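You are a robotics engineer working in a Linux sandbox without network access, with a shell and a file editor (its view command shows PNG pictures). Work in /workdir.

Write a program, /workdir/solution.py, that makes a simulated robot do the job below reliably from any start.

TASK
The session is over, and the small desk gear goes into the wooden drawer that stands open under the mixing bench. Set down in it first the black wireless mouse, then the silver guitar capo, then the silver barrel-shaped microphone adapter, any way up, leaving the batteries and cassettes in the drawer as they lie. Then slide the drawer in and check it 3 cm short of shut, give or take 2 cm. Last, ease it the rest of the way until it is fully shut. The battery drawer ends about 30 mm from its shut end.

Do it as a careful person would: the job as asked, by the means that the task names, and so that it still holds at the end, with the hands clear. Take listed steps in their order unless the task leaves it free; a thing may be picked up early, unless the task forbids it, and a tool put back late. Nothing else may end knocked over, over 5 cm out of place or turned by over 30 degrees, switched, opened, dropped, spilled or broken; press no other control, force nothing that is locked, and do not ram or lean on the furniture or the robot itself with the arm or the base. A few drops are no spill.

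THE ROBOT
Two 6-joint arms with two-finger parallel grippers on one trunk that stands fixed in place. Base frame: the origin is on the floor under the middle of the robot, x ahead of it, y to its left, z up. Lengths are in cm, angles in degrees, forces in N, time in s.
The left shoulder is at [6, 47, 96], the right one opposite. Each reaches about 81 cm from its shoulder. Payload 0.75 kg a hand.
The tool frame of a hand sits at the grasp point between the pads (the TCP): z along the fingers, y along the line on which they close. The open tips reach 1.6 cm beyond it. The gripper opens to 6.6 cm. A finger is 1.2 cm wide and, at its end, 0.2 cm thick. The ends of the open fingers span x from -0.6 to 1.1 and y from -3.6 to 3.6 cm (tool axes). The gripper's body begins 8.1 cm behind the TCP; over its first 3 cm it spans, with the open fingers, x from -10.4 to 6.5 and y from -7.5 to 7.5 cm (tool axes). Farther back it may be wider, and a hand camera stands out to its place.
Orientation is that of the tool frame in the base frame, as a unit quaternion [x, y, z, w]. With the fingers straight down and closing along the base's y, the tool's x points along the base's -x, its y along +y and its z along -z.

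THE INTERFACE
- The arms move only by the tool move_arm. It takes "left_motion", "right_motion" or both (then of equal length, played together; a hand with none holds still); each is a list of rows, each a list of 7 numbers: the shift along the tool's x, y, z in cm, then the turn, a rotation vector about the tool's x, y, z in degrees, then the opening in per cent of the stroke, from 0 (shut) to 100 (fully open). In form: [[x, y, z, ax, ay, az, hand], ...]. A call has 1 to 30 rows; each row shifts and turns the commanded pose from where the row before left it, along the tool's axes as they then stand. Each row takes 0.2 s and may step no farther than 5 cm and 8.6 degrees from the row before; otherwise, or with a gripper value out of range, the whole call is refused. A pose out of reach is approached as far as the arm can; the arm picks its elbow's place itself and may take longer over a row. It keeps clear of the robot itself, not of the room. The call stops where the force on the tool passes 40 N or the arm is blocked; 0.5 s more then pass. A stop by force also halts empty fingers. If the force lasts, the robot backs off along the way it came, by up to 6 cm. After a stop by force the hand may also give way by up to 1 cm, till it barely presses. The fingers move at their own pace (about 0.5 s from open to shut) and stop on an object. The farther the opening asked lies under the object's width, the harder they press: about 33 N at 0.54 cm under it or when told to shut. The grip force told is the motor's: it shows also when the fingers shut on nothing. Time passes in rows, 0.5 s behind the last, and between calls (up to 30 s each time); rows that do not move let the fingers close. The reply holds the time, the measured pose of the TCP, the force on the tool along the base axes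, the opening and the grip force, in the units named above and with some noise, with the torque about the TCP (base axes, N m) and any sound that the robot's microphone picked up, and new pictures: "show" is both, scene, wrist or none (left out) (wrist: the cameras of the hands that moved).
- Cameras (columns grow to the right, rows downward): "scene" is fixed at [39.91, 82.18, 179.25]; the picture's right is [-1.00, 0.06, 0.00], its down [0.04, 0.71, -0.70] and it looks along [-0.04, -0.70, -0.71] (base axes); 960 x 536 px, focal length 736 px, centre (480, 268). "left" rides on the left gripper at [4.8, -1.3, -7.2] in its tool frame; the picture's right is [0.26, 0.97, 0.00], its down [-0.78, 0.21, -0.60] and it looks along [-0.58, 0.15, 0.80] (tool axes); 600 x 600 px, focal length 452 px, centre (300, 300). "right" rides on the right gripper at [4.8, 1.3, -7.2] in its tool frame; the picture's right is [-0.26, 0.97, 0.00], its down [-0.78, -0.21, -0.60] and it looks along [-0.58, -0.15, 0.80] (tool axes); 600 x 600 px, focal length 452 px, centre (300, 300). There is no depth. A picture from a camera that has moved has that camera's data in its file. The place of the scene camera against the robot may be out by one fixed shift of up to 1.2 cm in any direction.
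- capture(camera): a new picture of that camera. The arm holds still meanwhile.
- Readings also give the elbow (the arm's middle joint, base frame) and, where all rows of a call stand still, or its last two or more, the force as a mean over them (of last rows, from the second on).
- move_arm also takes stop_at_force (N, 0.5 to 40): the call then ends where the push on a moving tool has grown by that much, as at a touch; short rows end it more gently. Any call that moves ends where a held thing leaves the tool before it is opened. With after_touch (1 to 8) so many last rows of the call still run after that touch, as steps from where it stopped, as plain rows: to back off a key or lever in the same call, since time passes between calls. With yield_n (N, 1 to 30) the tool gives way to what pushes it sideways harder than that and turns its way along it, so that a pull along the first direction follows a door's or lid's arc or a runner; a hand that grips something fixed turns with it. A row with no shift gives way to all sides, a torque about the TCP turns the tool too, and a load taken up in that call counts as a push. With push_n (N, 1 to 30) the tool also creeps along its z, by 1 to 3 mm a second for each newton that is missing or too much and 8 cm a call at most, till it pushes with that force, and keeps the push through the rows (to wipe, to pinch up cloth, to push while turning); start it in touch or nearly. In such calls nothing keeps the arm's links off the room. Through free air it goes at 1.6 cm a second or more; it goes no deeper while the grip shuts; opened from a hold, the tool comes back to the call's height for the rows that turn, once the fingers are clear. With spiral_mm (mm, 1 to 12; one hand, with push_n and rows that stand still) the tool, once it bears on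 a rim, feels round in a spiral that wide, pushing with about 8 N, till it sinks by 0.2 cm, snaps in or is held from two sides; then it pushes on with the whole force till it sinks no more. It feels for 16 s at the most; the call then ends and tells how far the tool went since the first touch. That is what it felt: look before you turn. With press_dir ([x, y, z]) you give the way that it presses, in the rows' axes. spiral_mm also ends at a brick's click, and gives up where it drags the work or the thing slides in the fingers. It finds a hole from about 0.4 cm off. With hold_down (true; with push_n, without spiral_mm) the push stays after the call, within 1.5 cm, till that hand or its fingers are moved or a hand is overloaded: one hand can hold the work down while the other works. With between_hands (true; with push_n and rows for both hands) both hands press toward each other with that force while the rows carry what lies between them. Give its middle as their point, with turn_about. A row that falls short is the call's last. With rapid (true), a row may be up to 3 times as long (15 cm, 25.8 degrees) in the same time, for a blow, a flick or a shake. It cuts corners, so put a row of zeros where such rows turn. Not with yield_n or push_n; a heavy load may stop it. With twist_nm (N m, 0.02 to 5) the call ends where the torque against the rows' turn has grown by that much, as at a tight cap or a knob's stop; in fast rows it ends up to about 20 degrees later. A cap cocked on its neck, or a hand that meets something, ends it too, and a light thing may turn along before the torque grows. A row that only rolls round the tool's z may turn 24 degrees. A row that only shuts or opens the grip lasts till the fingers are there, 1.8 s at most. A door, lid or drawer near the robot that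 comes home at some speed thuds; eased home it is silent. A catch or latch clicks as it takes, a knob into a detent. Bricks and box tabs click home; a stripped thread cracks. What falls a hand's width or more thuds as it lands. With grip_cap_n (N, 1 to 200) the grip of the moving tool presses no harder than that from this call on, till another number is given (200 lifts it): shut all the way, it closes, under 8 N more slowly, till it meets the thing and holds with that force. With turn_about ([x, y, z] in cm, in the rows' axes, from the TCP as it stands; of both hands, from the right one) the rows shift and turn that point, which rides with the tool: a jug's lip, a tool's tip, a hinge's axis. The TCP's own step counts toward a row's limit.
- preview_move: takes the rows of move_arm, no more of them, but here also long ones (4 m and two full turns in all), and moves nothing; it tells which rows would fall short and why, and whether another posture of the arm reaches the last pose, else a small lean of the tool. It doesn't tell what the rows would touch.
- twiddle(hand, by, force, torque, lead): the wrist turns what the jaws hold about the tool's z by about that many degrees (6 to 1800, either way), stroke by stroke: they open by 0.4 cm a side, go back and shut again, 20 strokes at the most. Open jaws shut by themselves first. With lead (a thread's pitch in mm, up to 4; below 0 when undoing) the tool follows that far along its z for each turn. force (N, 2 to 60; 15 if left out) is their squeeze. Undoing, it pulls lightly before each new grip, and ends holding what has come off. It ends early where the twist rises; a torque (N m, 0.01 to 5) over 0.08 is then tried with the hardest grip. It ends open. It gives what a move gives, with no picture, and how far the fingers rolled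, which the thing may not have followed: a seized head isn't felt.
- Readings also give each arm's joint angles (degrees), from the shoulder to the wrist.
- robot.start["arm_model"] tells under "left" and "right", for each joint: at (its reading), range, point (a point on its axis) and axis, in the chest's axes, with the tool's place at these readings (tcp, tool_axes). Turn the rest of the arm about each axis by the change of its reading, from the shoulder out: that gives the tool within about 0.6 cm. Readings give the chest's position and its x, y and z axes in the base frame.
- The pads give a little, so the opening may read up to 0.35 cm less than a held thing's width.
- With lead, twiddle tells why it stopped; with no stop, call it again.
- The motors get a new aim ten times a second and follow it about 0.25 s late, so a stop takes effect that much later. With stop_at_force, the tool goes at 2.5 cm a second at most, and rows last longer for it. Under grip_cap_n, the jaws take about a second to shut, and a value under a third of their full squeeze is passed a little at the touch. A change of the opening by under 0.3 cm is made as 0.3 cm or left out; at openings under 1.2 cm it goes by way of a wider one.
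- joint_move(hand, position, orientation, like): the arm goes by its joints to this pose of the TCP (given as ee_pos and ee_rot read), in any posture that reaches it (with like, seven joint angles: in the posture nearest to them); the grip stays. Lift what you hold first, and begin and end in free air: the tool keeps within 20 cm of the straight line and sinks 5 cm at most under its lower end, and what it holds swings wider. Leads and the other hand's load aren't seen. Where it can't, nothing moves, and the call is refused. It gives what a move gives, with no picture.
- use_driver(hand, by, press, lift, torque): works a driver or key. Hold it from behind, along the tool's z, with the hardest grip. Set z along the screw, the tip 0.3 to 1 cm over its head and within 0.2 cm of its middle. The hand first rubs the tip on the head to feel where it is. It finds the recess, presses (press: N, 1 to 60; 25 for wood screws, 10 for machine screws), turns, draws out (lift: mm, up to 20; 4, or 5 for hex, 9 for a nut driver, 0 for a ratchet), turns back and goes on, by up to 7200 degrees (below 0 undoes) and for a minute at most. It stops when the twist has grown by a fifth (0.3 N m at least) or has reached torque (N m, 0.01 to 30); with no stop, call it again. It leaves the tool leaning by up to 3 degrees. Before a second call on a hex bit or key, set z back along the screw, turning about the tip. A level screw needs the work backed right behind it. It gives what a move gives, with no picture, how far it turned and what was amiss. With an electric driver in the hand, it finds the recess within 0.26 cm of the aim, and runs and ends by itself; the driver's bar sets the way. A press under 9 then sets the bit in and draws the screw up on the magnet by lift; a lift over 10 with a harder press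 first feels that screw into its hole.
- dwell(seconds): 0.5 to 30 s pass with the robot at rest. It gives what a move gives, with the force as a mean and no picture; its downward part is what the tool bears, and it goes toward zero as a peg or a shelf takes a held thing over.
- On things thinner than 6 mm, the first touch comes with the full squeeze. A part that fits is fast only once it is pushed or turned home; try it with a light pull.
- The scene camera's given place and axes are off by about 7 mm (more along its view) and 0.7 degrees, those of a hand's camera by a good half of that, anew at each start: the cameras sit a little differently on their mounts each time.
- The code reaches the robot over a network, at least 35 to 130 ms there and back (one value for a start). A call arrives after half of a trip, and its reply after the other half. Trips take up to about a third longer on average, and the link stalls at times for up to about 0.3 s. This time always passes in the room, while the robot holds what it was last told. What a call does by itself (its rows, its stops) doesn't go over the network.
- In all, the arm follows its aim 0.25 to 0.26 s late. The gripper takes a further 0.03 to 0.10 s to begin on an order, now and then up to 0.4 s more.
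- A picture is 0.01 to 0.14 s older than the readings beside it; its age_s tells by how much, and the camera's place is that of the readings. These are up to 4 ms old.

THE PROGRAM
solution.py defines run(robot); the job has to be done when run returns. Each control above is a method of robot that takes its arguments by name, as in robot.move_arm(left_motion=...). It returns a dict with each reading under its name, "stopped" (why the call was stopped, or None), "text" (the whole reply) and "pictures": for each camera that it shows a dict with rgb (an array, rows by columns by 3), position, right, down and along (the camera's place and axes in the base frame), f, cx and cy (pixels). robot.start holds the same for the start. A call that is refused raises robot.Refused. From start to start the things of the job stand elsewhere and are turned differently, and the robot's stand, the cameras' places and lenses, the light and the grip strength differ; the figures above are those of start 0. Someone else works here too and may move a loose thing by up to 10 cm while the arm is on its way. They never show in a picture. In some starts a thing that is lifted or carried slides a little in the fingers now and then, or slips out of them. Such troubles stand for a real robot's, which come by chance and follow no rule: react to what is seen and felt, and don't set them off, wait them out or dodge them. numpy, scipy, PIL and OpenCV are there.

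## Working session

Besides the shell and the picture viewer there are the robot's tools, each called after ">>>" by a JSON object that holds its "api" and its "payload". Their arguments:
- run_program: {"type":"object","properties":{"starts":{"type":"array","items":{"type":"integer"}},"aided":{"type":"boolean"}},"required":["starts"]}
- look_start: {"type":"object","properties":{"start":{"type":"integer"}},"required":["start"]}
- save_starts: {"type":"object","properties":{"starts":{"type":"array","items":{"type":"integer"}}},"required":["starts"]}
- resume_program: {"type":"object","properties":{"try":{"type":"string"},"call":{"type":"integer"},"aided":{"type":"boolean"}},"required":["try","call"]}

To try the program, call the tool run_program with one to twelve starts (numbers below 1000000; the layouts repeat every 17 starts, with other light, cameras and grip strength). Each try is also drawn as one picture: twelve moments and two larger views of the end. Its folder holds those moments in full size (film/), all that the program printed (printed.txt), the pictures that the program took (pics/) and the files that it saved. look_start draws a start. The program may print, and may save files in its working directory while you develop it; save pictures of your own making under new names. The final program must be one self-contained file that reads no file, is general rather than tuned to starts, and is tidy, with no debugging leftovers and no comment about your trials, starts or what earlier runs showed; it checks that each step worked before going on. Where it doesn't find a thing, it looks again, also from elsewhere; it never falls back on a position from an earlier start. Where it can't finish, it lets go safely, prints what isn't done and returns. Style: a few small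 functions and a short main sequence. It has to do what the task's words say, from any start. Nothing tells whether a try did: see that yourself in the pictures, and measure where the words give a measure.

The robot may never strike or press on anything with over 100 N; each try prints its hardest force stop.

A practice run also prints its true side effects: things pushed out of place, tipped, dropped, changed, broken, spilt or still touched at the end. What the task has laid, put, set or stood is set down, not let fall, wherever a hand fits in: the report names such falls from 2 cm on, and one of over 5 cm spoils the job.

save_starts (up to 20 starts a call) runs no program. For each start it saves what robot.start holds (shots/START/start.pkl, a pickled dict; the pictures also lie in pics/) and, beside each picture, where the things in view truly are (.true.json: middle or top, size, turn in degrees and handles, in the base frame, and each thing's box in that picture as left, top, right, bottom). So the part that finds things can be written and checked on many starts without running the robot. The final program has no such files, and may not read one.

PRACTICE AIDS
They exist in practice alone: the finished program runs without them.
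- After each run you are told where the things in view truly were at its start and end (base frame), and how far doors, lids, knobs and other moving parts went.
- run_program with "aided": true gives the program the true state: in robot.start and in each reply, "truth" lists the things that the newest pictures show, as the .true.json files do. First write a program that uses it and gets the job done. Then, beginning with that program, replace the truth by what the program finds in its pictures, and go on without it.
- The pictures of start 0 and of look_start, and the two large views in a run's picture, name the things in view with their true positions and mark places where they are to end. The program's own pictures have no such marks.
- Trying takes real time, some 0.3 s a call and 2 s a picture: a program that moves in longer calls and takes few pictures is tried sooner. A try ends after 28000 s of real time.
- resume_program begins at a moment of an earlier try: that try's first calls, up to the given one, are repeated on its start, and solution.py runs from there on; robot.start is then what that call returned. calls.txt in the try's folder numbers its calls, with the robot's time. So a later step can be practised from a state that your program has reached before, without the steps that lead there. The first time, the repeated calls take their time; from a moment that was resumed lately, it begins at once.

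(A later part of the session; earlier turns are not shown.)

>>> {"api": "run_program", "payload": {"starts": [160,161,162,163,164,165]}}

```text
start 160: the program ran to its end; ended at 627 s after 298 calls; force stops 1, the hardest at 47 N; side effects: none; picture: runs/029_start160/film.png
truly, at the start (base frame, cm): wireless mouse middle [65.3, 13.3, 85.5], turned -124.0 degrees; battery drawer tray top [59.8, -8.0, 71.6], turned -90.0 degrees; guitar capo middle [66.8, -9.7, 84.6], turned 71.0 degrees; microphone barrel adapter middle [65.3, -19.7, 84.9], turned 169.0 degrees; battery drawer middle [54.0, -8.0, 73.6], slid to 22.0 (shut 0.0, open 30.0); rechargeable cell middle [44.5, -6.2, 72.3], turned -81.0 degrees; rechargeable cell middle [47.9, -5.7, 72.3], turned -81.0 degrees; rechargeable cell middle [51.0, -6.0, 72.3], turned -93.0 degrees; rechargeable cell middle [44.7, 1.3, 72.3], turned -90.0 degrees; rechargeable cell middle [54.2, -5.7, 72.3], turned -83.0 degrees; rechargeable cell middle [47.9, 1.2, 72.3], turned -81.0 degrees; rechargeable cell middle [57.2, -6.2, 72.3], turned -85.0 degrees; rechargeable cell middle [51.5, 1.3, 72.3], turned -94.0 degrees; rechargeable cell middle [54.4, 1.2, 72.3], turned -99.0 degrees; rechargeable cell middle [44.8, 7.7, 72.3], turned -94.0 degrees; rechargeable cell middle [57.9, 0.7, 72.3], turned -97.0 degrees
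truly, at the end (base frame, cm): wireless mouse middle [77.2, -22.4, 73.1], turned -162.0 degrees; guitar capo middle [71.8, -15.3, 72.2], turned 81.0 degrees; battery drawer middle [76.0, -8.0, 73.6], slid to -0.0 (shut 0.0, open 30.0); arranger keyboard pitch bend lever middle [49.0, -55.0, 74.1], turned to -0.0 degrees (shut 0.0, open 42.0); arranger keyboard octave two c key middle [48.7, -61.2, 74.3], turned to -0.0 degrees (shut 0.0, open 3.0); arranger keyboard octave two d key middle [48.1, -63.6, 74.3], turned to -0.0 degrees (shut 0.0, open 3.0); arranger keyboard octave two c sharp key middle [51.7, -62.5, 75.2], turned to -0.0 degrees (shut 0.0, open 3.0); arranger keyboard octave two e key middle [48.7, -66.0, 74.3], turned to -0.0 degrees (shut 0.0, open 3.0); arranger keyboard octave two d sharp key middle [51.7, -64.7, 75.2], turned to -0.0 degrees (shut 0.0, open 3.0); arranger keyboard octave two f key middle [48.7, -67.9, 74.3], turned to -0.0 degrees (shut 0.0, open 3.0); arranger keyboard octave two g key middle [48.1, -70.3, 74.3], turned to -0.0 degrees (shut 0.0, open 3.0); arranger keyboard octave two f sharp key middle [51.7, -69.2, 75.2], turned to -0.0 degrees (shut 0.0, open 3.0); arranger keyboard octave two a key middle [48.1, -72.6, 74.3], turned to -0.0 degrees (shut 0.0, open 3.0)
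truly, parts that move: battery drawer slides from 0 (shut) to 300 (open) mm: 220 at the start, -0 to 220 on the way, -0 at the end; arranger keyboard pitch bend lever turns from 0 (shut) to 42 (open) degrees: -0 at the start, -0 to -0 on the way, -0 at the end; arranger keyboard octave two c key turns from 0 (shut) to 3 (open) degrees: -0 at the start, -0 to -0 on the way, -0 at the end; arranger keyboard octave two d key turns from 0 (shut) to 3 (open) degrees: -0 at the start, -0 to -0 on the way, -0 at the end; arranger keyboard octave two e key turns from 0 (shut) to 3 (open) degrees: -0 at the start, -0 to -0 on the way, -0 at the end; arranger keyboard octave two f key turns from 0 (shut) to 3 (open) degrees: -0 at the start, -0 to -0 on the way, -0 at the end; arranger keyboard octave two g key turns from 0 (shut) to 3 (open) degrees: -0 at the start, -0 to -0 on the way, -0 at the end; arranger keyboard octave two f sharp key turns from 0 (shut) to 3 (open) degrees: -0 at the start, -0 to -0 on the way, -0 at the end
mouse: set down in the drawer
capo: set down in the drawer
adapter: set down in the drawer
drawer: halted 3.4 cm short of shut
drawer: shut

start 161: the program ran to its end; ended at 522 s after 255 calls; force stops 0; side effects: none; picture: runs/029_start161/film.png
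truly, at the start (base frame, cm): wireless mouse middle [55.8, 29.5, 85.5], turned -108.0 degrees; battery drawer tray top [49.8, 2.0, 71.6], turned -90.0 degrees; guitar capo middle [64.3, -10.5, 84.6], turned 83.0 degrees; microphone barrel adapter middle [57.1, -18.5, 84.9], turned 80.0 degrees; battery drawer middle [44.0, 2.0, 73.6], slid to 22.0 (shut 0.0, open 30.0); rechargeable cell middle [34.5, 3.8, 72.3], turned -81.0 degrees; rechargeable cell middle [37.9, 4.3, 72.3], turned -81.0 degrees; rechargeable cell middle [41.0, 4.0, 72.3], turned -93.0 degrees; rechargeable cell middle [44.2, 4.3, 72.3], turned -83.0 degrees; rechargeable cell middle [34.7, 11.3, 72.3], turned -90.0 degrees; rechargeable cell middle [37.9, 11.2, 72.3], turned -81.0 degrees; rechargeable cell middle [47.2, 3.8, 72.3], turned -85.0 degrees; rechargeable cell middle [41.5, 11.3, 72.3], turned -94.0 degrees
truly, at the end (base frame, cm): battery drawer middle [66.0, 2.0, 73.6], slid to -0.0 (shut 0.0, open 30.0); arranger keyboard octave two d key middle [38.1, -53.6, 74.3], turned to -0.0 degrees (shut 0.0, open 3.0); arranger keyboard octave two c key middle [38.7, -51.2, 74.3], turned to -0.0 degrees (shut 0.0, open 3.0); arranger keyboard octave two c sharp key middle [41.7, -52.5, 75.2], turned to -0.0 degrees (shut 0.0, open 3.0); arranger keyboard octave two d sharp key middle [41.7, -54.7, 75.2], turned to -0.0 degrees (shut 0.0, open 3.0); arranger keyboard octave two e key middle [38.7, -56.0, 74.3], turned to -0.0 degrees (shut 0.0, open 3.0); arranger keyboard pitch bend lever middle [39.0, -45.0, 74.1], turned to -0.0 degrees (shut 0.0, open 42.0); arranger keyboard octave two f key middle [38.7, -57.9, 74.3], turned to -0.0 degrees (shut 0.0, open 3.0); arranger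 keyboard octave two f sharp key middle [41.7, -59.2, 75.2], turned to -0.0 degrees (shut 0.0, open 3.0); arranger keyboard octave two g key middle [38.1, -60.3, 74.3], turned to -0.0 degrees (shut 0.0, open 3.0); arranger keyboard octave two g sharp key middle [41.7, -61.4, 75.2], turned to -0.0 degrees (shut 0.0, open 3.0); arranger keyboard octave two a key middle [38.1, -62.6, 74.3], turned to -0.0 degrees (shut 0.0, open 3.0); arranger keyboard octave two a sharp key middle [41.7, -63.7, 75.2], turned to -0.0 degrees (shut 0.0, open 3.0); arranger keyboard octave two b key middle [38.7, -64.9, 74.3], turned to -0.0 degrees (shut 0.0, open 3.0); arranger keyboard octave three c key middle [38.7, -66.9, 74.3], turned to -0.0 degrees (shut 0.0, open 3.0); arranger keyboard playback button middle [53.0, -52.3, 76.9], slid to -0.0 (shut 0.0, open 0.3)
truly, parts that move: battery drawer slides from 0 (shut) to 300 (open) mm: 220 at the start, -0 to 220 on the way, -0 at the end; arranger keyboard pitch bend lever turns from 0 (shut) to 42 (open) degrees: -0 at the start, -0 to -0 on the way, -0 at the end; arranger keyboard octave two c key turns from 0 (shut) to 3 (open) degrees: -0 at the start, -0 to -0 on the way, -0 at the end; keyboard volume knob turns from 0 (shut) to 270 (open) degrees: 135 at the start, 135 to 135 on the way, 135 at the end; arranger keyboard record button slides from 0 (shut) to 3 (open) mm: -0 at the start, -0 to -0 on the way, -0 at the end; arranger keyboard playback button slides from 0 (shut) to 3 (open) mm: -0 at the start, -0 to -0 on the way, -0 at the end; arranger keyboard split button slides from 0 (shut) to 3 (open) mm: -0 at the start, -0 to -0 on the way, -0 at the end; arranger keyboard next voice button slides from 0 (shut)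 to 3 (open) mm: -0 at the start, -0 to -0 on the way, -0 at the end
mouse: set down in the drawer
capo: set down in the drawer
adapter: set down in the drawer
drawer: halted 3.1 cm short of shut
drawer: shut

start 162: the program ran to its end; ended at 514 s after 252 calls; force stops 0; side effects: none; picture: runs/029_start162/film.png
truly, at the start (base frame, cm): wireless mouse middle [43.3, 48.9, 85.5], turned -160.0 degrees; battery drawer tray top [55.0, 29.6, 71.6], turned -45.0 degrees; guitar capo middle [69.0, 44.4, 84.6], turned 65.0 degrees; microphone barrel adapter middle [70.6, 27.7, 84.9], turned 145.0 degrees; battery drawer middle [50.9, 25.5, 73.6], slid to 22.0 (shut 0.0, open 30.0); rechargeable cell middle [35.3, 32.8, 72.3], turned -56.0 degrees; rechargeable cell middle [37.7, 34.9, 72.3], turned -40.0 degrees; rechargeable cell middle [33.2, 30.1, 72.3], turned -49.0 degrees; rechargeable cell middle [40.2, 37.2, 72.3], turned -36.0 degrees; rechargeable cell middle [42.4, 39.3, 72.3], turned -37.0 degrees; rechargeable cell middle [40.1, 27.6, 72.3], turned -36.0 degrees; rechargeable cell middle [42.6, 30.3, 72.3], turned -49.0 degrees; rechargeable cell middle [37.7, 25.4, 72.3], turned -45.0 degrees; rechargeable cell middle [44.6, 32.2, 72.3], turned -54.0 degrees; rechargeable cell middle [47.5, 34.4, 72.3], turned -52.0 degrees; rechargeable cell middle [44.9, 22.7, 72.3], turned -36.0 degrees
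truly, at the end (base frame, cm): battery drawer middle [66.5, 41.0, 73.6], slid to -0.0 (shut 0.0, open 30.0); tone channel fader middle [49.6, 79.8, 91.1], slid to 0.0 (shut 0.0, open 6.0); phono channel fader middle [46.3, 83.1, 91.1], slid to 0.0 (shut 0.0, open 6.0); recorder record button middle [65.0, 62.7, 89.8], slid to -0.0 (shut 0.0, open 0.3); tape channel fader middle [43.0, 86.4, 91.1], slid to 0.0 (shut 0.0, open 6.0); recorder play button middle [66.9, 60.8, 89.8], slid to -0.0 (shut 0.0, open 0.3); master fader middle [58.7, 77.1, 91.1], slid to 4.5 (shut 0.0, open 6.0); recorder rewind button middle [68.8, 58.9, 89.8], slid to -0.0 (shut 0.0, open 0.3); drums channel fader middle [39.7, 89.7, 91.1], slid to 0.0 (shut 0.0, open 6.0)
truly, parts that move: battery drawer slides from 0 (shut) to 300 (open) mm: 220 at the start, -0 to 220 on the way, -0 at the end; tone channel fader slides from 0 (shut) to 60 (open) mm: 0 at the start, 0 to 0 on the way, 0 at the end; phono channel fader slides from 0 (shut) to 60 (open) mm: 0 at the start, 0 to 0 on the way, 0 at the end; recorder record button slides from 0 (shut) to 3 (open) mm: -0 at the start, -0 to -0 on the way, -0 at the end; tape channel fader slides from 0 (shut) to 60 (open) mm: 0 at the start, 0 to 0 on the way, 0 at the end; recorder play button slides from 0 (shut) to 3 (open) mm: -0 at the start, -0 to -0 on the way, -0 at the end; recorder rewind button slides from 0 (shut) to 3 (open) mm: -0 at the start, -0 to -0 on the way, -0 at the end; recorder stop button slides from 0 (shut) to 3 (open) mm: -0 at the start, -0 to -0 on the way, -0 at the end
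mouse: it no longer seems to lie there; looking again
mouse: set down in the drawer
capo: set down in the drawer
adapter: set down in the drawer
drawer: halted 2.6 cm short of shut
drawer: shut

start 163: the program ran to its end; ended at 590 s after 281 calls; force stops 0; side effects: none; picture: runs/029_start163/film.png
truly, at the start (base frame, cm): wireless mouse middle [61.5, 23.8, 85.5], turned -150.0 degrees; battery drawer tray top [49.8, -3.0, 71.6], turned -90.0 degrees; guitar capo middle [66.0, -14.0, 84.6], turned -17.0 degrees; microphone barrel adapter middle [57.0, -17.6, 84.9], turned -122.0 degrees; battery drawer middle [44.0, -3.0, 73.6], slid to 22.0 (shut 0.0, open 30.0); rechargeable cell middle [37.9, -0.7, 72.3], turned -81.0 degrees; rechargeable cell middle [41.0, -1.0, 72.3], turned -93.0 degrees; cassette middle [55.9, -15.0, 72.1], turned -88.0 degrees; rechargeable cell middle [44.2, -0.7, 72.3], turned -83.0 degrees; rechargeable cell middle [47.2, -1.2, 72.3], turned -85.0 degrees; cassette middle [55.7, -2.6, 72.1], turned -90.0 degrees; arranger keyboard pitch bend lever middle [39.0, -50.0, 74.1], turned to -0.0 degrees (shut 0.0, open 42.0)
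truly, at the end (base frame, cm): wireless mouse middle [64.2, -10.9, 73.1], turned -177.0 degrees; guitar capo middle [57.1, -15.4, 72.2], turned -177.0 degrees; microphone barrel adapter middle [57.1, -8.5, 72.5], turned -90.0 degrees; battery drawer middle [66.0, -3.0, 73.6], slid to -0.0 (shut 0.0, open 30.0); arranger keyboard pitch bend lever middle [39.0, -50.0, 74.1], turned to -0.0 degrees (shut 0.0, open 42.0); arranger keyboard octave two c key middle [38.7, -56.2, 74.3], turned to -0.0 degrees (shut 0.0, open 3.0); arranger keyboard octave two d key middle [38.1, -58.6, 74.3], turned to -0.0 degrees (shut 0.0, open 3.0); arranger keyboard octave two c sharp key middle [41.7, -57.5, 75.2], turned to -0.0 degrees (shut 0.0, open 3.0); arranger keyboard octave two d sharp key middle [41.7, -59.7, 75.2], turned to -0.0 degrees (shut 0.0, open 3.0); arranger keyboard octave two e key middle [38.7, -61.0, 74.3], turned to -0.0 degrees (shut 0.0, open 3.0); arranger keyboard octave two f key middle [38.7, -62.9, 74.3], turned to -0.0 degrees (shut 0.0, open 3.0); arranger keyboard octave two f sharp key middle [41.7, -64.2, 75.2], turned to -0.0 degrees (shut 0.0, open 3.0); arranger keyboard octave two g key middle [38.1, -65.3, 74.3], turned to -0.0 degrees (shut 0.0, open 3.0); arranger keyboard octave two g sharp key middle [41.7, -66.4, 75.2], turned to -0.0 degrees (shut 0.0, open 3.0); keyboard volume knob middle [53.0, -46.0, 77.4], turned to 135.0 degrees (shut 0.0, open 270.0); arranger keyboard octave two a key middle [38.1, -67.5, 74.3], turned to -0.0 degrees (shut 0.0, open 3.0)
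truly, parts that move: battery drawer slides from 0 (shut) to 300 (open) mm: 220 at the start, -0 to 220.2 on the way, -0 at the end; arranger keyboard pitch bend lever turns from 0 (shut) to 42 (open) degrees: -0 at the start, -0 to -0 on the way, -0 at the end; arranger keyboard octave two c key turns from 0 (shut) to 3 (open) degrees: -0 at the start, -0 to -0 on the way, -0 at the end; arranger keyboard octave two d key turns from 0 (shut) to 3 (open) degrees: -0 at the start, -0 to -0 on the way, -0 at the end; arranger keyboard octave two c sharp key turns from 0 (shut) to 3 (open) degrees: -0 at the start, -0 to -0 on the way, -0 at the end; arranger keyboard octave two d sharp key turns from 0 (shut) to 3 (open) degrees: -0 at the start, -0 to -0 on the way, -0 at the end; arranger keyboard octave two e key turns from 0 (shut) to 3 (open) degrees: -0 at the start, -0 to -0 on the way, -0 at the end; arranger keyboard octave two f key turns from 0 (shut) to 3 (open) degrees: -0 at the start, -0 to -0 on the way, -0 at the end
mouse: set down in the drawer
capo: it slipped out of the fingers; looking again
capo: set down in the drawer
adapter: set down in the drawer
drawer: halted 3.5 cm short of shut
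drawer: shut

start 164: the program ran to its end; ended at 692 s after 344 calls; force stops 1, the hardest at 40 N; side effects: none; picture: runs/029_start164/film.png
truly, at the start (base frame, cm): wireless mouse middle [55.6, 28.2, 85.5], turned 167.0 degrees; battery drawer tray top [49.8, 2.0, 71.6], turned -90.0 degrees; guitar capo middle [55.9, 11.5, 84.6], turned 10.0 degrees; microphone barrel adapter middle [64.8, -11.6, 84.9], turned 141.0 degrees; battery drawer middle [44.0, 2.0, 73.6], slid to 22.0 (shut 0.0, open 30.0); rechargeable cell middle [34.5, 3.8, 72.3], turned -81.0 degrees; rechargeable cell middle [37.9, 4.3, 72.3], turned -81.0 degrees; rechargeable cell middle [41.0, 4.0, 72.3], turned -93.0 degrees; rechargeable cell middle [44.2, 4.3, 72.3], turned -83.0 degrees; rechargeable cell middle [47.2, 3.8, 72.3], turned -85.0 degrees; rechargeable cell middle [34.7, 11.3, 72.3], turned -90.0 degrees; cassette middle [55.9, -10.0, 72.1], turned -88.0 degrees; rechargeable cell middle [37.9, 11.2, 72.3], turned -81.0 degrees; rechargeable cell middle [41.5, 11.3, 72.3], turned -94.0 degrees; rechargeable cell middle [44.4, 11.2, 72.3], turned -99.0 degrees; rechargeable cell middle [47.9, 10.7, 72.3], turned -97.0 degrees
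truly, at the end (base frame, cm): battery drawer middle [66.0, 2.0, 73.6], slid to -0.0 (shut 0.0, open 30.0); arranger keyboard octave two d key middle [38.1, -53.6, 74.3], turned to -0.0 degrees (shut 0.0, open 3.0); arranger keyboard octave two c key middle [38.7, -51.2, 74.3], turned to -0.0 degrees (shut 0.0, open 3.0); arranger keyboard octave two c sharp key middle [41.7, -52.5, 75.2], turned to -0.0 degrees (shut 0.0, open 3.0); arranger keyboard octave two d sharp key middle [41.7, -54.7, 75.2], turned to -0.0 degrees (shut 0.0, open 3.0); arranger keyboard octave two e key middle [38.7, -56.0, 74.3], turned to -0.0 degrees (shut 0.0, open 3.0); arranger keyboard octave two f key middle [38.7, -57.9, 74.3], turned to -0.0 degrees (shut 0.0, open 3.0); arranger keyboard pitch bend lever middle [39.0, -45.0, 74.1], turned to -0.0 degrees (shut 0.0, open 42.0); arranger keyboard octave two f sharp key middle [41.7, -59.2, 75.2], turned to -0.0 degrees (shut 0.0, open 3.0); arranger keyboard octave two g key middle [38.1, -60.3, 74.3], turned to -0.0 degrees (shut 0.0, open 3.0); arranger keyboard octave two g sharp key middle [41.7, -61.4, 75.2], turned to -0.0 degrees (shut 0.0, open 3.0); arranger keyboard octave two a key middle [38.1, -62.5, 74.3], turned to -0.0 degrees (shut 0.0, open 3.0); arranger keyboard octave two a sharp key middle [41.7, -63.7, 75.2], turned to -0.0 degrees (shut 0.0, open 3.0); arranger keyboard octave two b key middle [38.7, -64.9, 74.3], turned to -0.0 degrees (shut 0.0, open 3.0); arranger keyboard octave three c key middle [38.7, -66.9, 74.3], turned to -0.0 degrees (shut 0.0, open 3.0); arranger keyboard playback button middle [53.0, -52.3, 76.9], slid to -0.0 (shut 0.0, open 0.3)
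truly, parts that move: battery drawer slides from 0 (shut) to 300 (open) mm: 220 at the start, -0 to 220 on the way, -0 at the end; arranger keyboard octave two c key turns from 0 (shut) to 3 (open) degrees: -0 at the start, -0 to -0 on the way, -0 at the end; arranger keyboard octave two c sharp key turns from 0 (shut) to 3 (open) degrees: -0 at the start, -0 to -0 on the way, -0 at the end; arranger keyboard pitch bend lever turns from 0 (shut) to 42 (open) degrees: -0 at the start, -0 to -0 on the way, -0 at the end; arranger keyboard octave two d key turns from 0 (shut) to 3 (open) degrees: -0 at the start, -0 to -0 on the way, -0 at the end; arranger keyboard octave two d sharp key turns from 0 (shut) to 3 (open) degrees: -0 at the start, -0 to -0 on the way, -0 at the end; arranger keyboard octave two e key turns from 0 (shut) to 3 (open) degrees: -0 at the start, -0 to -0 on the way, -0 at the end; arranger keyboard octave two f key turns from 0 (shut) to 3 (open) degrees: -0 at the start, -0 to -0 on the way, -0 at the end
mouse: it slipped out of the fingers; looking again
mouse: it slipped out of the fingers; looking again
mouse: set down in the drawer
capo: set down in the drawer
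adapter: set down in the drawer
drawer: halted 3.5 cm short of shut
drawer: shut

start 165: the program ran to its end; ended at 619 s after 302 calls; force stops 1, the hardest at 46 N; side effects: none; picture: runs/029_start165/film.png
truly, at the start (base frame, cm): wireless mouse middle [62.3, 9.1, 85.5], turned 157.0 degrees; battery drawer tray top [54.8, -13.0, 71.6], turned -90.0 degrees; guitar capo middle [68.3, -16.9, 84.6], turned 99.0 degrees; microphone barrel adapter middle [70.5, -27.0, 84.9], turned 133.0 degrees; battery drawer middle [49.0, -13.0, 73.6], slid to 22.0 (shut 0.0, open 30.0); rechargeable cell middle [39.5, -11.2, 72.3], turned -81.0 degrees; rechargeable cell middle [42.9, -10.7, 72.3], turned -81.0 degrees; rechargeable cell middle [46.0, -11.0, 72.3], turned -93.0 degrees; rechargeable cell middle [49.2, -10.7, 72.3], turned -83.0 degrees; rechargeable cell middle [39.7, -3.7, 72.3], turned -90.0 degrees; rechargeable cell middle [42.9, -3.8, 72.3], turned -81.0 degrees; rechargeable cell middle [52.2, -11.2, 72.3], turned -85.0 degrees; rechargeable cell middle [46.5, -3.7, 72.3], turned -94.0 degrees; rechargeable cell middle [49.4, -3.8, 72.3], turned -99.0 degrees; rechargeable cell middle [52.9, -4.3, 72.3], turned -97.0 degrees; rechargeable cell middle [39.8, 2.7, 72.3], turned -94.0 degrees
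truly, at the end (base frame, cm): wireless mouse middle [67.9, -19.9, 73.1], turned -178.0 degrees; guitar capo middle [71.9, -29.7, 72.2], turned 73.0 degrees; microphone barrel adapter middle [62.8, -28.0, 72.5], turned 57.0 degrees; battery drawer middle [71.0, -13.0, 73.6], slid to -0.0 (shut 0.0, open 30.0); arranger keyboard pitch bend lever middle [44.0, -60.0, 74.1], turned to -0.0 degrees (shut 0.0, open 42.0); arranger keyboard octave two c key middle [43.7, -66.2, 74.3], turned to -0.0 degrees (shut 0.0, open 3.0); arranger keyboard octave two d key middle [43.1, -68.6, 74.3], turned to -0.0 degrees (shut 0.0, open 3.0); arranger keyboard octave two c sharp key middle [46.7, -67.5, 75.2], turned to -0.0 degrees (shut 0.0, open 3.0); arranger keyboard octave two d sharp key middle [46.7, -69.7, 75.2], turned to -0.0 degrees (shut 0.0, open 3.0); arranger keyboard octave two e key middle [43.7, -71.0, 74.3], turned to -0.0 degrees (shut 0.0, open 3.0); keyboard volume knob middle [58.0, -56.0, 77.4], turned to 135.0 degrees (shut 0.0, open 270.0); arranger keyboard octave two f key middle [43.7, -72.9, 74.3], turned to -0.0 degrees (shut 0.0, open 3.0); arranger keyboard record button middle [58.0, -62.5, 76.9], slid to -0.0 (shut 0.0, open 0.3); arranger keyboard octave two g key middle [43.1, -75.3, 74.3], turned to -0.0 degrees (shut 0.0, open 3.0); arranger keyboard octave two f sharp key middle [46.7, -74.2, 75.2], turned to -0.0 degrees (shut 0.0, open 3.0)
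truly, parts that move: battery drawer slides from 0 (shut) to 300 (open) mm: 220 at the start, -0 to 220 on the way, -0 at the end; arranger keyboard pitch bend lever turns from 0 (shut) to 42 (open) degrees: -0 at the start, -0 to -0 on the way, -0 at the end; arranger keyboard octave two c key turns from 0 (shut) to 3 (open) degrees: -0 at the start, -0 to -0 on the way, -0 at the end; arranger keyboard octave two d key turns from 0 (shut) to 3 (open) degrees: -0 at the start, -0 to -0 on the way, -0 at the end; arranger keyboard octave two c sharp key turns from 0 (shut) to 3 (open) degrees: -0 at the start, -0 to -0 on the way, -0 at the end; keyboard volume knob turns from 0 (shut) to 270 (open) degrees: 135 at the start, 135 to 135 on the way, 135 at the end; arranger keyboard octave two d sharp key turns from 0 (shut) to 3 (open) degrees: -0 at the start, -0 to -0 on the way, -0 at the end; arranger keyboard octave two e key turns from 0 (shut) to 3 (open) degrees: -0 at the start, -0 to -0 on the way, -0 at the end
mouse: set down in the drawer
capo: set down in the drawer
adapter: set down in the drawer
drawer: halted 3.3 cm short of shut
drawer: shut
```

>>> {"api": "run_program", "payload": {"starts": [166,167,168,169,170,171]}}

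```text
start 166: the program ran to its end; ended at 527 s after 248 calls; force stops 1, the hardest at 40 N; side effects: none; picture: runs/030_start166/film.png
truly, at the start (base frame, cm): wireless mouse middle [61.7, 3.6, 85.5], turned -161.0 degrees; battery drawer tray top [54.8, -3.0, 71.6], turned -90.0 degrees; guitar capo middle [58.7, -6.9, 84.6], turned -5.0 degrees; microphone barrel adapter middle [61.7, -23.5, 84.9], turned 58.0 degrees; battery drawer middle [49.0, -3.0, 73.6], slid to 22.0 (shut 0.0, open 30.0); rechargeable cell middle [39.8, 12.8, 72.3], turned -94.0 degrees; rechargeable cell middle [39.7, 6.3, 72.3], turned -90.0 degrees; rechargeable cell middle [43.2, 13.2, 72.3], turned -101.0 degrees; rechargeable cell middle [42.9, 6.2, 72.3], turned -81.0 degrees; rechargeable cell middle [46.4, 13.0, 72.3], turned -85.0 degrees; rechargeable cell middle [46.5, 6.3, 72.3], turned -94.0 degrees; rechargeable cell middle [39.5, -1.2, 72.3], turned -81.0 degrees; rechargeable cell middle [42.9, -0.7, 72.3], turned -81.0 degrees; rechargeable cell middle [49.7, 12.9, 72.3], turned -81.0 degrees; rechargeable cell middle [49.4, 6.2, 72.3], turned -99.0 degrees; rechargeable cell middle [46.0, -1.0, 72.3], turned -93.0 degrees
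truly, at the end (base frame, cm): wireless mouse middle [70.4, -10.8, 73.1], turned -175.0 degrees; guitar capo middle [64.2, -16.3, 72.2], turned 12.0 degrees; microphone barrel adapter middle [63.2, -8.6, 72.5], turned 136.0 degrees; battery drawer middle [71.0, -3.0, 73.6], slid to -0.0 (shut 0.0, open 30.0); arranger keyboard pitch bend lever middle [44.0, -50.0, 74.1], turned to -0.0 degrees (shut 0.0, open 42.0); arranger keyboard octave two c key middle [43.7, -56.2, 74.3], turned to -0.0 degrees (shut 0.0, open 3.0); arranger keyboard octave two d key middle [43.1, -58.6, 74.3], turned to -0.0 degrees (shut 0.0, open 3.0); arranger keyboard octave two c sharp key middle [46.7, -57.5, 75.2], turned to -0.0 degrees (shut 0.0, open 3.0); arranger keyboard octave two e key middle [43.7, -61.0, 74.3], turned to -0.0 degrees (shut 0.0, open 3.0); arranger keyboard octave two d sharp key middle [46.7, -59.7, 75.2], turned to -0.0 degrees (shut 0.0, open 3.0); arranger keyboard octave two f key middle [43.7, -62.9, 74.3], turned to -0.0 degrees (shut 0.0, open 3.0); arranger keyboard octave two g key middle [43.1, -65.3, 74.3], turned to -0.0 degrees (shut 0.0, open 3.0); arranger keyboard octave two f sharp key middle [46.7, -64.2, 75.2], turned to -0.0 degrees (shut 0.0, open 3.0); arranger keyboard octave two a key middle [43.1, -67.5, 74.3], turned to -0.0 degrees (shut 0.0, open 3.0); arranger keyboard octave two g sharp key middle [46.7, -66.4, 75.2], turned to -0.0 degrees (shut 0.0, open 3.0); arranger keyboard octave two a sharp key middle [46.7, -68.7, 75.2], turned to -0.0 degrees (shut 0.0, open 3.0)
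truly, parts that move: battery drawer slides from 0 (shut) to 300 (open) mm: 220 at the start, -0 to 220 on the way, -0 at the end; arranger keyboard pitch bend lever turns from 0 (shut) to 42 (open) degrees: -0 at the start, -0 to -0 on the way, -0 at the end; arranger keyboard octave two c key turns from 0 (shut) to 3 (open) degrees: -0 at the start, -0 to -0 on the way, -0 at the end; tone channel fader slides from 0 (shut) to 60 (open) mm: 0 at the start, 0 to 0 on the way, 0 at the end; phono channel fader slides from 0 (shut) to 60 (open) mm: 0 at the start, 0 to 0 on the way, 0 at the end; arranger keyboard octave two d key turns from 0 (shut) to 3 (open) degrees: -0 at the start, -0 to -0 on the way, -0 at the end; arranger keyboard octave two c sharp key turns from 0 (shut) to 3 (open) degrees: -0 at the start, -0 to -0 on the way, -0 at the end; arranger keyboard octave two e key turns from 0 (shut) to 3 (open) degrees: -0 at the start, -0 to -0 on the way, -0 at the end
mouse: set down in the drawer
capo: set down in the drawer
adapter: set down in the drawer
drawer: halted 3.3 cm short of shut
drawer: shut

start 167: the program ran to its end; ended at 528 s after 245 calls; force stops 1, the hardest at 44 N; side effects: none; picture: runs/030_start167/film.png
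truly, at the start (base frame, cm): wireless mouse middle [70.8, 22.0, 85.5], turned 107.0 degrees; battery drawer tray top [49.8, 2.0, 71.6], turned -90.0 degrees; guitar capo middle [65.5, -6.7, 84.6], turned -129.0 degrees; microphone barrel adapter middle [55.8, -6.2, 84.9], turned -1.0 degrees; battery drawer middle [44.0, 2.0, 73.6], slid to 22.0 (shut 0.0, open 30.0); rechargeable cell middle [34.5, 3.8, 72.3], turned -81.0 degrees; rechargeable cell middle [37.9, 4.3, 72.3], turned -81.0 degrees; rechargeable cell middle [41.0, 4.0, 72.3], turned -93.0 degrees; rechargeable cell middle [34.7, 11.3, 72.3], turned -90.0 degrees; rechargeable cell middle [44.2, 4.3, 72.3], turned -83.0 degrees; rechargeable cell middle [37.9, 11.2, 72.3], turned -81.0 degrees; rechargeable cell middle [47.2, 3.8, 72.3], turned -85.0 degrees; rechargeable cell middle [41.5, 11.3, 72.3], turned -94.0 degrees; rechargeable cell middle [44.4, 11.2, 72.3], turned -99.0 degrees; rechargeable cell middle [34.8, 17.7, 72.3], turned -94.0 degrees
truly, at the end (base frame, cm): battery drawer middle [66.0, 2.0, 73.6], slid to -0.0 (shut 0.0, open 30.0); arranger keyboard octave two d key middle [38.1, -53.6, 74.3], turned to -0.0 degrees (shut 0.0, open 3.0); arranger keyboard octave two c key middle [38.7, -51.2, 74.3], turned to -0.0 degrees (shut 0.0, open 3.0); arranger keyboard octave two c sharp key middle [41.7, -52.5, 75.2], turned to -0.0 degrees (shut 0.0, open 3.0); arranger keyboard octave two d sharp key middle [41.7, -54.7, 75.2], turned to -0.0 degrees (shut 0.0, open 3.0); arranger keyboard octave two e key middle [38.7, -56.0, 74.3], turned to -0.0 degrees (shut 0.0, open 3.0); arranger keyboard octave two f key middle [38.7, -57.9, 74.3], turned to -0.0 degrees (shut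 0.0, open 3.0); arranger keyboard pitch bend lever middle [39.0, -45.0, 74.1], turned to -0.0 degrees (shut 0.0, open 42.0); arranger keyboard octave two f sharp key middle [41.7, -59.2, 75.2], turned to -0.0 degrees (shut 0.0, open 3.0); arranger keyboard octave two g key middle [38.1, -60.3, 74.3], turned to -0.0 degrees (shut 0.0, open 3.0); arranger keyboard octave two g sharp key middle [41.7, -61.4, 75.2], turned to -0.0 degrees (shut 0.0, open 3.0); arranger keyboard octave two a key middle [38.1, -62.6, 74.3], turned to -0.0 degrees (shut 0.0, open 3.0); arranger keyboard octave two a sharp key middle [41.7, -63.7, 75.2], turned to -0.0 degrees (shut 0.0, open 3.0); arranger keyboard octave two b key middle [38.7, -64.9, 74.3], turned to -0.0 degrees (shut 0.0, open 3.0); arranger keyboard octave three c key middle [38.7, -66.9, 74.3], turned to -0.0 degrees (shut 0.0, open 3.0); arranger keyboard playback button middle [53.0, -52.3, 76.9], slid to -0.0 (shut 0.0, open 0.3)
truly, parts that move: battery drawer slides from 0 (shut) to 300 (open) mm: 220 at the start, -0 to 220 on the way, -0 at the end; arranger keyboard pitch bend lever turns from 0 (shut) to 42 (open) degrees: -0 at the start, -0 to -0 on the way, -0 at the end; arranger keyboard octave two c sharp key turns from 0 (shut) to 3 (open) degrees: -0 at the start, -0 to -0 on the way, -0 at the end; arranger keyboard octave two c key turns from 0 (shut) to 3 (open) degrees: -0 at the start, -0 to -0 on the way, -0 at the end; arranger keyboard octave two d key turns from 0 (shut) to 3 (open) degrees: -0 at the start, -0 to -0 on the way, -0 at the end; arranger keyboard octave two d sharp key turns from 0 (shut) to 3 (open) degrees: -0 at the start, -0 to -0 on the way, -0 at the end; arranger keyboard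 octave two e key turns from 0 (shut) to 3 (open) degrees: -0 at the start, -0 to -0 on the way, -0 at the end; arranger keyboard record button slides from 0 (shut) to 3 (open) mm: -0 at the start, -0 to -0 on the way, -0 at the end
mouse: set down in the drawer
capo: set down in the drawer
adapter: set down in the drawer
drawer: halted 3.0 cm short of shut
drawer: shut

start 168: the program ran to its end; ended at 619 s after 292 calls; force stops 0; side effects: none; picture: runs/030_start168/film.png
truly, at the start (base frame, cm): wireless mouse middle [61.4, 12.2, 85.5], turned -139.0 degrees; battery drawer tray top [54.8, -13.0, 71.6], turned -90.0 degrees; guitar capo middle [61.0, -13.4, 84.6], turned 102.0 degrees; microphone barrel adapter middle [74.0, -18.5, 84.9], turned 125.0 degrees; battery drawer middle [49.0, -13.0, 73.6], slid to 22.0 (shut 0.0, open 30.0); rechargeable cell middle [39.5, -11.2, 72.3], turned -81.0 degrees; rechargeable cell middle [42.9, -10.7, 72.3], turned -81.0 degrees; rechargeable cell middle [46.0, -11.0, 72.3], turned -93.0 degrees; rechargeable cell middle [49.2, -10.7, 72.3], turned -83.0 degrees; rechargeable cell middle [52.2, -11.2, 72.3], turned -85.0 degrees; cassette middle [60.9, -25.1, 72.1], turned -88.0 degrees; rechargeable cell middle [39.7, -3.7, 72.3], turned -90.0 degrees; rechargeable cell middle [42.9, -3.8, 72.3], turned -81.0 degrees; rechargeable cell middle [46.5, -3.7, 72.3], turned -94.0 degrees; rechargeable cell middle [49.4, -3.8, 72.3], turned -99.0 degrees; cassette middle [60.7, -12.6, 72.1], turned -90.0 degrees
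truly, at the end (base frame, cm): wireless mouse middle [71.8, -26.2, 73.1], turned -155.0 degrees; microphone barrel adapter middle [73.2, -19.9, 72.5], turned 131.0 degrees; battery drawer middle [71.0, -13.0, 73.6], slid to -0.0 (shut 0.0, open 30.0); arranger keyboard pitch bend lever middle [44.0, -60.0, 74.1], turned to -0.0 degrees (shut 0.0, open 42.0); arranger keyboard octave two c key middle [43.7, -66.2, 74.3], turned to -0.0 degrees (shut 0.0, open 3.0); arranger keyboard octave two d key middle [43.1, -68.6, 74.3], turned to -0.0 degrees (shut 0.0, open 3.0); arranger keyboard octave two c sharp key middle [46.7, -67.5, 75.2], turned to -0.0 degrees (shut 0.0, open 3.0); keyboard volume knob middle [58.0, -56.0, 77.4], turned to 135.0 degrees (shut 0.0, open 270.0); arranger keyboard octave two d sharp key middle [46.7, -69.7, 75.2], turned to -0.0 degrees (shut 0.0, open 3.0); arranger keyboard octave two e key middle [43.7, -71.0, 74.3], turned to -0.0 degrees (shut 0.0, open 3.0); arranger keyboard octave two f key middle [43.7, -72.9, 74.3], turned to -0.0 degrees (shut 0.0, open 3.0); arranger keyboard record button middle [58.0, -62.5, 76.9], slid to -0.0 (shut 0.0, open 0.3); arranger keyboard octave two f sharp key middle [46.7, -74.2, 75.2], turned to -0.0 degrees (shut 0.0, open 3.0); arranger keyboard octave two g key middle [43.1, -75.3, 74.3], turned to -0.0 degrees (shut 0.0, open 3.0)
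truly, parts that move: battery drawer slides from 0 (shut) to 300 (open) mm: 220 at the start, -0 to 220 on the way, -0 at the end; arranger keyboard pitch bend lever turns from 0 (shut) to 42 (open) degrees: -0 at the start, -0 to -0 on the way, -0 at the end; arranger keyboard octave two c key turns from 0 (shut) to 3 (open) degrees: -0 at the start, -0 to -0 on the way, -0 at the end; arranger keyboard octave two d key turns from 0 (shut) to 3 (open) degrees: -0 at the start, -0 to -0 on the way, -0 at the end; arranger keyboard octave two c sharp key turns from 0 (shut) to 3 (open) degrees: -0 at the start, -0 to -0 on the way, -0 at the end; arranger keyboard octave two d sharp key turns from 0 (shut) to 3 (open) degrees: -0 at the start, -0 to -0 on the way, -0 at the end; arranger keyboard octave two e key turns from 0 (shut) to 3 (open) degrees: -0 at the start, -0 to -0 on the way, -0 at the end; arranger keyboard octave two f key turns from 0 (shut) to 3 (open) degrees: -0 at the start, -0 to -0 on the way, -0 at the end
mouse: set down in the drawer
capo: set down in the drawer
adapter: set down in the drawer
drawer: halted 3.2 cm short of shut
drawer: shut

start 169: the program ran to its end; ended at 564 s after 247 calls; force stops 0; side effects: none; picture: runs/030_start169/film.png
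truly, at the start (base frame, cm): wireless mouse middle [58.8, 2.1, 85.5], turned -93.0 degrees; battery drawer tray top [49.8, -18.0, 71.6], turned -90.0 degrees; guitar capo middle [56.9, -29.5, 84.6], turned -64.0 degrees; microphone barrel adapter middle [65.7, -18.5, 84.9], turned 39.0 degrees; battery drawer middle [44.0, -18.0, 73.6], slid to 22.0 (shut 0.0, open 30.0); adapter drawer middle [66.0, 72.0, 73.6], slid to 0.0 (shut 0.0, open 30.0); rechargeable cell middle [34.5, -16.2, 72.3], turned -81.0 degrees; rechargeable cell middle [37.9, -15.7, 72.3], turned -81.0 degrees; rechargeable cell middle [41.0, -16.0, 72.3], turned -93.0 degrees; cassette middle [55.9, -30.0, 72.1], turned -88.0 degrees; rechargeable cell middle [44.2, -15.7, 72.3], turned -83.0 degrees; rechargeable cell middle [47.2, -16.2, 72.3], turned -85.0 degrees; rechargeable cell middle [78.5, 72.5, 84.7], turned -98.0 degrees
truly, at the end (base frame, cm): battery drawer middle [66.0, -18.0, 73.6], slid to -0.0 (shut 0.0, open 30.0); arranger keyboard pitch bend lever middle [39.0, -65.0, 74.1], turned to -0.0 degrees (shut 0.0, open 42.0); keyboard volume knob middle [53.0, -61.0, 77.4], turned to 135.0 degrees (shut 0.0, open 270.0); arranger keyboard octave two c key middle [38.7, -71.2, 74.3], turned to -0.0 degrees (shut 0.0, open 3.0); arranger keyboard octave two c sharp key middle [41.7, -72.5, 75.2], turned to -0.0 degrees (shut 0.0, open 3.0); arranger keyboard octave two d key middle [38.1, -73.6, 74.3], turned to -0.0 degrees (shut 0.0, open 3.0); arranger keyboard record button middle [53.0, -67.5, 76.9], slid to -0.0 (shut 0.0, open 0.3); arranger keyboard octave two d sharp key middle [41.7, -74.7, 75.2], turned to -0.0 degrees (shut 0.0, open 3.0); arranger keyboard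 octave two e key middle [38.7, -76.0, 74.3], turned to -0.0 degrees (shut 0.0, open 3.0); arranger keyboard octave two f key middle [38.7, -77.9, 74.3], turned to -0.0 degrees (shut 0.0, open 3.0); arranger keyboard power button middle [60.0, -61.0, 76.9], slid to -0.0 (shut 0.0, open 0.3)
truly, parts that move: battery drawer slides from 0 (shut) to 300 (open) mm: 220 at the start, -0 to 220 on the way, -0 at the end; adapter drawer slides from 0 (shut) to 300 (open) mm: 0 at the start, 0 to 0 on the way, 0 at the end; arranger keyboard pitch bend lever turns from 0 (shut) to 42 (open) degrees: -0 at the start, -0 to -0 on the way, -0 at the end; arranger keyboard octave two c key turns from 0 (shut) to 3 (open) degrees: -0 at the start, -0 to -0 on the way, -0 at the end; arranger keyboard octave two c sharp key turns from 0 (shut) to 3 (open) degrees: -0 at the start, -0 to -0 on the way, -0 at the end; arranger keyboard octave two d key turns from 0 (shut) to 3 (open) degrees: -0 at the start, -0 to -0 on the way, -0 at the end; arranger keyboard octave two d sharp key turns from 0 (shut) to 3 (open) degrees: -0 at the start, -0 to -0 on the way, -0 at the end; arranger keyboard octave two e key turns from 0 (shut) to 3 (open) degrees: -0 at the start, -0 to -0 on the way, -0 at the end
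mouse: it no longer seems to lie there; looking again
mouse: set down in the drawer
capo: set down in the drawer
adapter: set down in the drawer
drawer: halted 3.2 cm short of shut
drawer: shut

start 170: the program ran to its end; ended at 564 s after 257 calls; force stops 1, the hardest at 48 N; side effects: none; picture: runs/030_start170/film.png
truly, at the start (base frame, cm): wireless mouse middle [60.1, 19.6, 85.5], turned 148.0 degrees; battery drawer tray top [49.8, -8.0, 71.6], turned -90.0 degrees; guitar capo middle [64.0, -11.7, 84.6], turned 72.0 degrees; microphone barrel adapter middle [66.6, -20.2, 84.9], turned -169.0 degrees; battery drawer middle [44.0, -8.0, 73.6], slid to 22.0 (shut 0.0, open 30.0); rechargeable cell middle [34.5, -6.2, 72.3], turned -81.0 degrees; rechargeable cell middle [37.9, -5.7, 72.3], turned -81.0 degrees; rechargeable cell middle [41.0, -6.0, 72.3], turned -93.0 degrees; rechargeable cell middle [44.2, -5.7, 72.3], turned -83.0 degrees; rechargeable cell middle [34.7, 1.3, 72.3], turned -90.0 degrees; rechargeable cell middle [37.9, 1.2, 72.3], turned -81.0 degrees; rechargeable cell middle [47.2, -6.2, 72.3], turned -85.0 degrees; rechargeable cell middle [41.5, 1.3, 72.3], turned -94.0 degrees; rechargeable cell middle [44.4, 1.2, 72.3], turned -99.0 degrees; rechargeable cell middle [47.9, 0.7, 72.3], turned -97.0 degrees; rechargeable cell middle [34.8, 7.7, 72.3], turned -94.0 degrees
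truly, at the end (base frame, cm): wireless mouse middle [63.9, -14.5, 73.1], turned 61.0 degrees; guitar capo middle [59.4, -19.6, 72.2], turned 173.0 degrees; microphone barrel adapter middle [67.4, -23.6, 72.5], turned 177.0 degrees; battery drawer middle [66.0, -8.0, 73.6], slid to -0.0 (shut 0.0, open 30.0); arranger keyboard pitch bend lever middle [39.0, -55.0, 74.1], turned to -0.0 degrees (shut 0.0, open 42.0); arranger keyboard octave two c key middle [38.7, -61.2, 74.3], turned to -0.0 degrees (shut 0.0, open 3.0); arranger keyboard octave two c sharp key middle [41.7, -62.5, 75.2], turned to -0.0 degrees (shut 0.0, open 3.0); arranger keyboard octave two d key middle [38.1, -63.6, 74.3], turned to -0.0 degrees (shut 0.0, open 3.0); arranger keyboard octave two d sharp key middle [41.7, -64.7, 75.2], turned to -0.0 degrees (shut 0.0, open 3.0); arranger keyboard octave two e key middle [38.7, -66.0, 74.3], turned to -0.0 degrees (shut 0.0, open 3.0); keyboard volume knob middle [53.0, -51.0, 77.4], turned to 135.0 degrees (shut 0.0, open 270.0); arranger keyboard octave two f key middle [38.7, -67.9, 74.3], turned to -0.0 degrees (shut 0.0, open 3.0); arranger keyboard record button middle [53.0, -57.5, 76.9], slid to -0.0 (shut 0.0, open 0.3); arranger keyboard octave two f sharp key middle [41.7, -69.2, 75.2], turned to -0.0 degrees (shut 0.0, open 3.0); arranger keyboard octave two g key middle [38.1, -70.3, 74.3], turned to -0.0 degrees (shut 0.0, open 3.0); arranger keyboard playback button middle [53.0, -62.3, 76.9], slid to -0.0 (shut 0.0, open 0.3)
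truly, parts that move: battery drawer slides from 0 (shut) to 300 (open) mm: 220 at the start, -0 to 220 on the way, -0 at the end; keyboard volume knob turns from 0 (shut) to 270 (open) degrees: 135 at the start, 135 to 135 on the way, 135 at the end; phono channel fader slides from 0 (shut) to 60 (open) mm: 0 at the start, 0 to 0 on the way, 0 at the end; tone channel fader slides from 0 (shut) to 60 (open) mm: 0 at the start, 0 to 0 on the way, 0 at the end; tape channel fader slides from 0 (shut) to 60 (open) mm: 0 at the start, 0 to 0 on the way, 0 at the end; drums channel fader slides from 0 (shut) to 60 (open) mm: 0 at the start, 0 to 0 on the way, 0 at the end; keys channel fader slides from 0 (shut) to 60 (open) mm: 0 at the start, 0 to 0 on the way, 0 at the end; mic channel fader slides from 0 (shut) to 60 (open) mm: 0 at the start, 0 to 0 on the way, 0 at the end
mouse: it no longer seems to lie there; looking again
mouse: set down in the drawer
capo: set down in the drawer
adapter: set down in the drawer
drawer: halted 3.4 cm short of shut
drawer: shut

start 171: the program ran to its end; ended at 533 s after 244 calls; force stops 1, the hardest at 40 N; side effects: none; picture: runs/030_start171/film.png
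truly, at the start (base frame, cm): wireless mouse middle [74.9, 28.6, 85.5], turned 114.0 degrees; battery drawer tray top [54.8, 7.0, 71.6], turned -90.0 degrees; guitar capo middle [59.7, 8.2, 84.6], turned 177.0 degrees; microphone barrel adapter middle [61.1, -15.1, 84.9], turned 52.0 degrees; battery drawer middle [49.0, 7.0, 73.6], slid to 22.0 (shut 0.0, open 30.0); rechargeable cell middle [39.5, 8.8, 72.3], turned -81.0 degrees; rechargeable cell middle [42.9, 9.3, 72.3], turned -81.0 degrees; rechargeable cell middle [46.0, 9.0, 72.3], turned -93.0 degrees; rechargeable cell middle [49.2, 9.3, 72.3], turned -83.0 degrees; rechargeable cell middle [52.2, 8.8, 72.3], turned -85.0 degrees; rechargeable cell middle [39.7, 16.3, 72.3], turned -90.0 degrees; rechargeable cell middle [42.9, 16.2, 72.3], turned -81.0 degrees; cassette middle [60.9, -5.0, 72.1], turned -88.0 degrees; rechargeable cell middle [46.5, 16.3, 72.3], turned -94.0 degrees; rechargeable cell middle [49.4, 16.2, 72.3], turned -99.0 degrees; rechargeable cell middle [52.9, 15.7, 72.3], turned -97.0 degrees
truly, at the end (base frame, cm): battery drawer middle [71.0, 7.0, 73.6], slid to -0.0 (shut 0.0, open 30.0); arranger keyboard octave two d key middle [43.1, -48.6, 74.3], turned to -0.0 degrees (shut 0.0, open 3.0); arranger keyboard octave two e key middle [43.7, -51.0, 74.3], turned to -0.0 degrees (shut 0.0, open 3.0); arranger keyboard octave two g key middle [43.1, -55.3, 74.3], turned to -0.0 degrees (shut 0.0, open 3.0); arranger keyboard octave two f key middle [43.7, -52.9, 74.3], turned to -0.0 degrees (shut 0.0, open 3.0); arranger keyboard octave two c key middle [43.7, -46.2, 74.3], turned to -0.0 degrees (shut 0.0, open 3.0); arranger keyboard octave two a key middle [43.1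, -57.5, 74.3], turned to -0.0 degrees (shut 0.0, open 3.0); arranger keyboard octave two d sharp key middle [46.7, -49.7, 75.2], turned to -0.0 degrees (shut 0.0, open 3.0); arranger keyboard octave two c sharp key middle [46.7, -47.5, 75.2], turned to -0.0 degrees (shut 0.0, open 3.0); arranger keyboard octave two f sharp key middle [46.7, -54.2, 75.2], turned to -0.0 degrees (shut 0.0, open 3.0); arranger keyboard octave two g sharp key middle [46.7, -56.4, 75.2], turned to -0.0 degrees (shut 0.0, open 3.0); arranger keyboard octave two b key middle [43.7, -59.9, 74.3], turned to -0.0 degrees (shut 0.0, open 3.0); arranger keyboard octave two a sharp key middle [46.7, -58.7, 75.2], turned to -0.0 degrees (shut 0.0, open 3.0); arranger keyboard octave three c key middle [43.7, -61.9, 74.3], turned to -0.0 degrees (shut 0.0, open 3.0); arranger keyboard pitch bend lever middle [44.0, -40.0, 74.1], turned to -0.0 degrees (shut 0.0, open 42.0); arranger keyboard octave three d key middle [43.1, -64.2, 74.3], turned to -0.0 degrees (shut 0.0, open 3.0)
truly, parts that move: battery drawer slides from 0 (shut) to 300 (open) mm: 220 at the start, -0 to 220 on the way, -0 at the end; arranger keyboard octave two d key turns from 0 (shut) to 3 (open) degrees: -0 at the start, -0 to -0 on the way, -0 at the end; arranger keyboard octave two c key turns from 0 (shut) to 3 (open) degrees: -0 at the start, -0 to -0 on the way, -0 at the end; arranger keyboard octave two e key turns from 0 (shut) to 3 (open) degrees: -0 at the start, -0 to -0 on the way, -0 at the end; arranger keyboard octave two c sharp key turns from 0 (shut) to 3 (open) degrees: -0 at the start, -0 to -0 on the way, -0 at the end; arranger keyboard octave two d sharp key turns from 0 (shut) to 3 (open) degrees: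 -0 at the start, -0 to -0 on the way, -0 at the end; arranger keyboard octave two f key turns from 0 (shut) to 3 (open) degrees: -0 at the start, -0 to -0 on the way, -0 at the end; arranger keyboard octave two g key turns from 0 (shut) to 3 (open) degrees: -0 at the start, -0 to -0 on the way, -0 at the end
mouse: set down in the drawer
capo: set down in the drawer
adapter: set down in the drawer
drawer: halted 3.1 cm short of shut
drawer: shut
```

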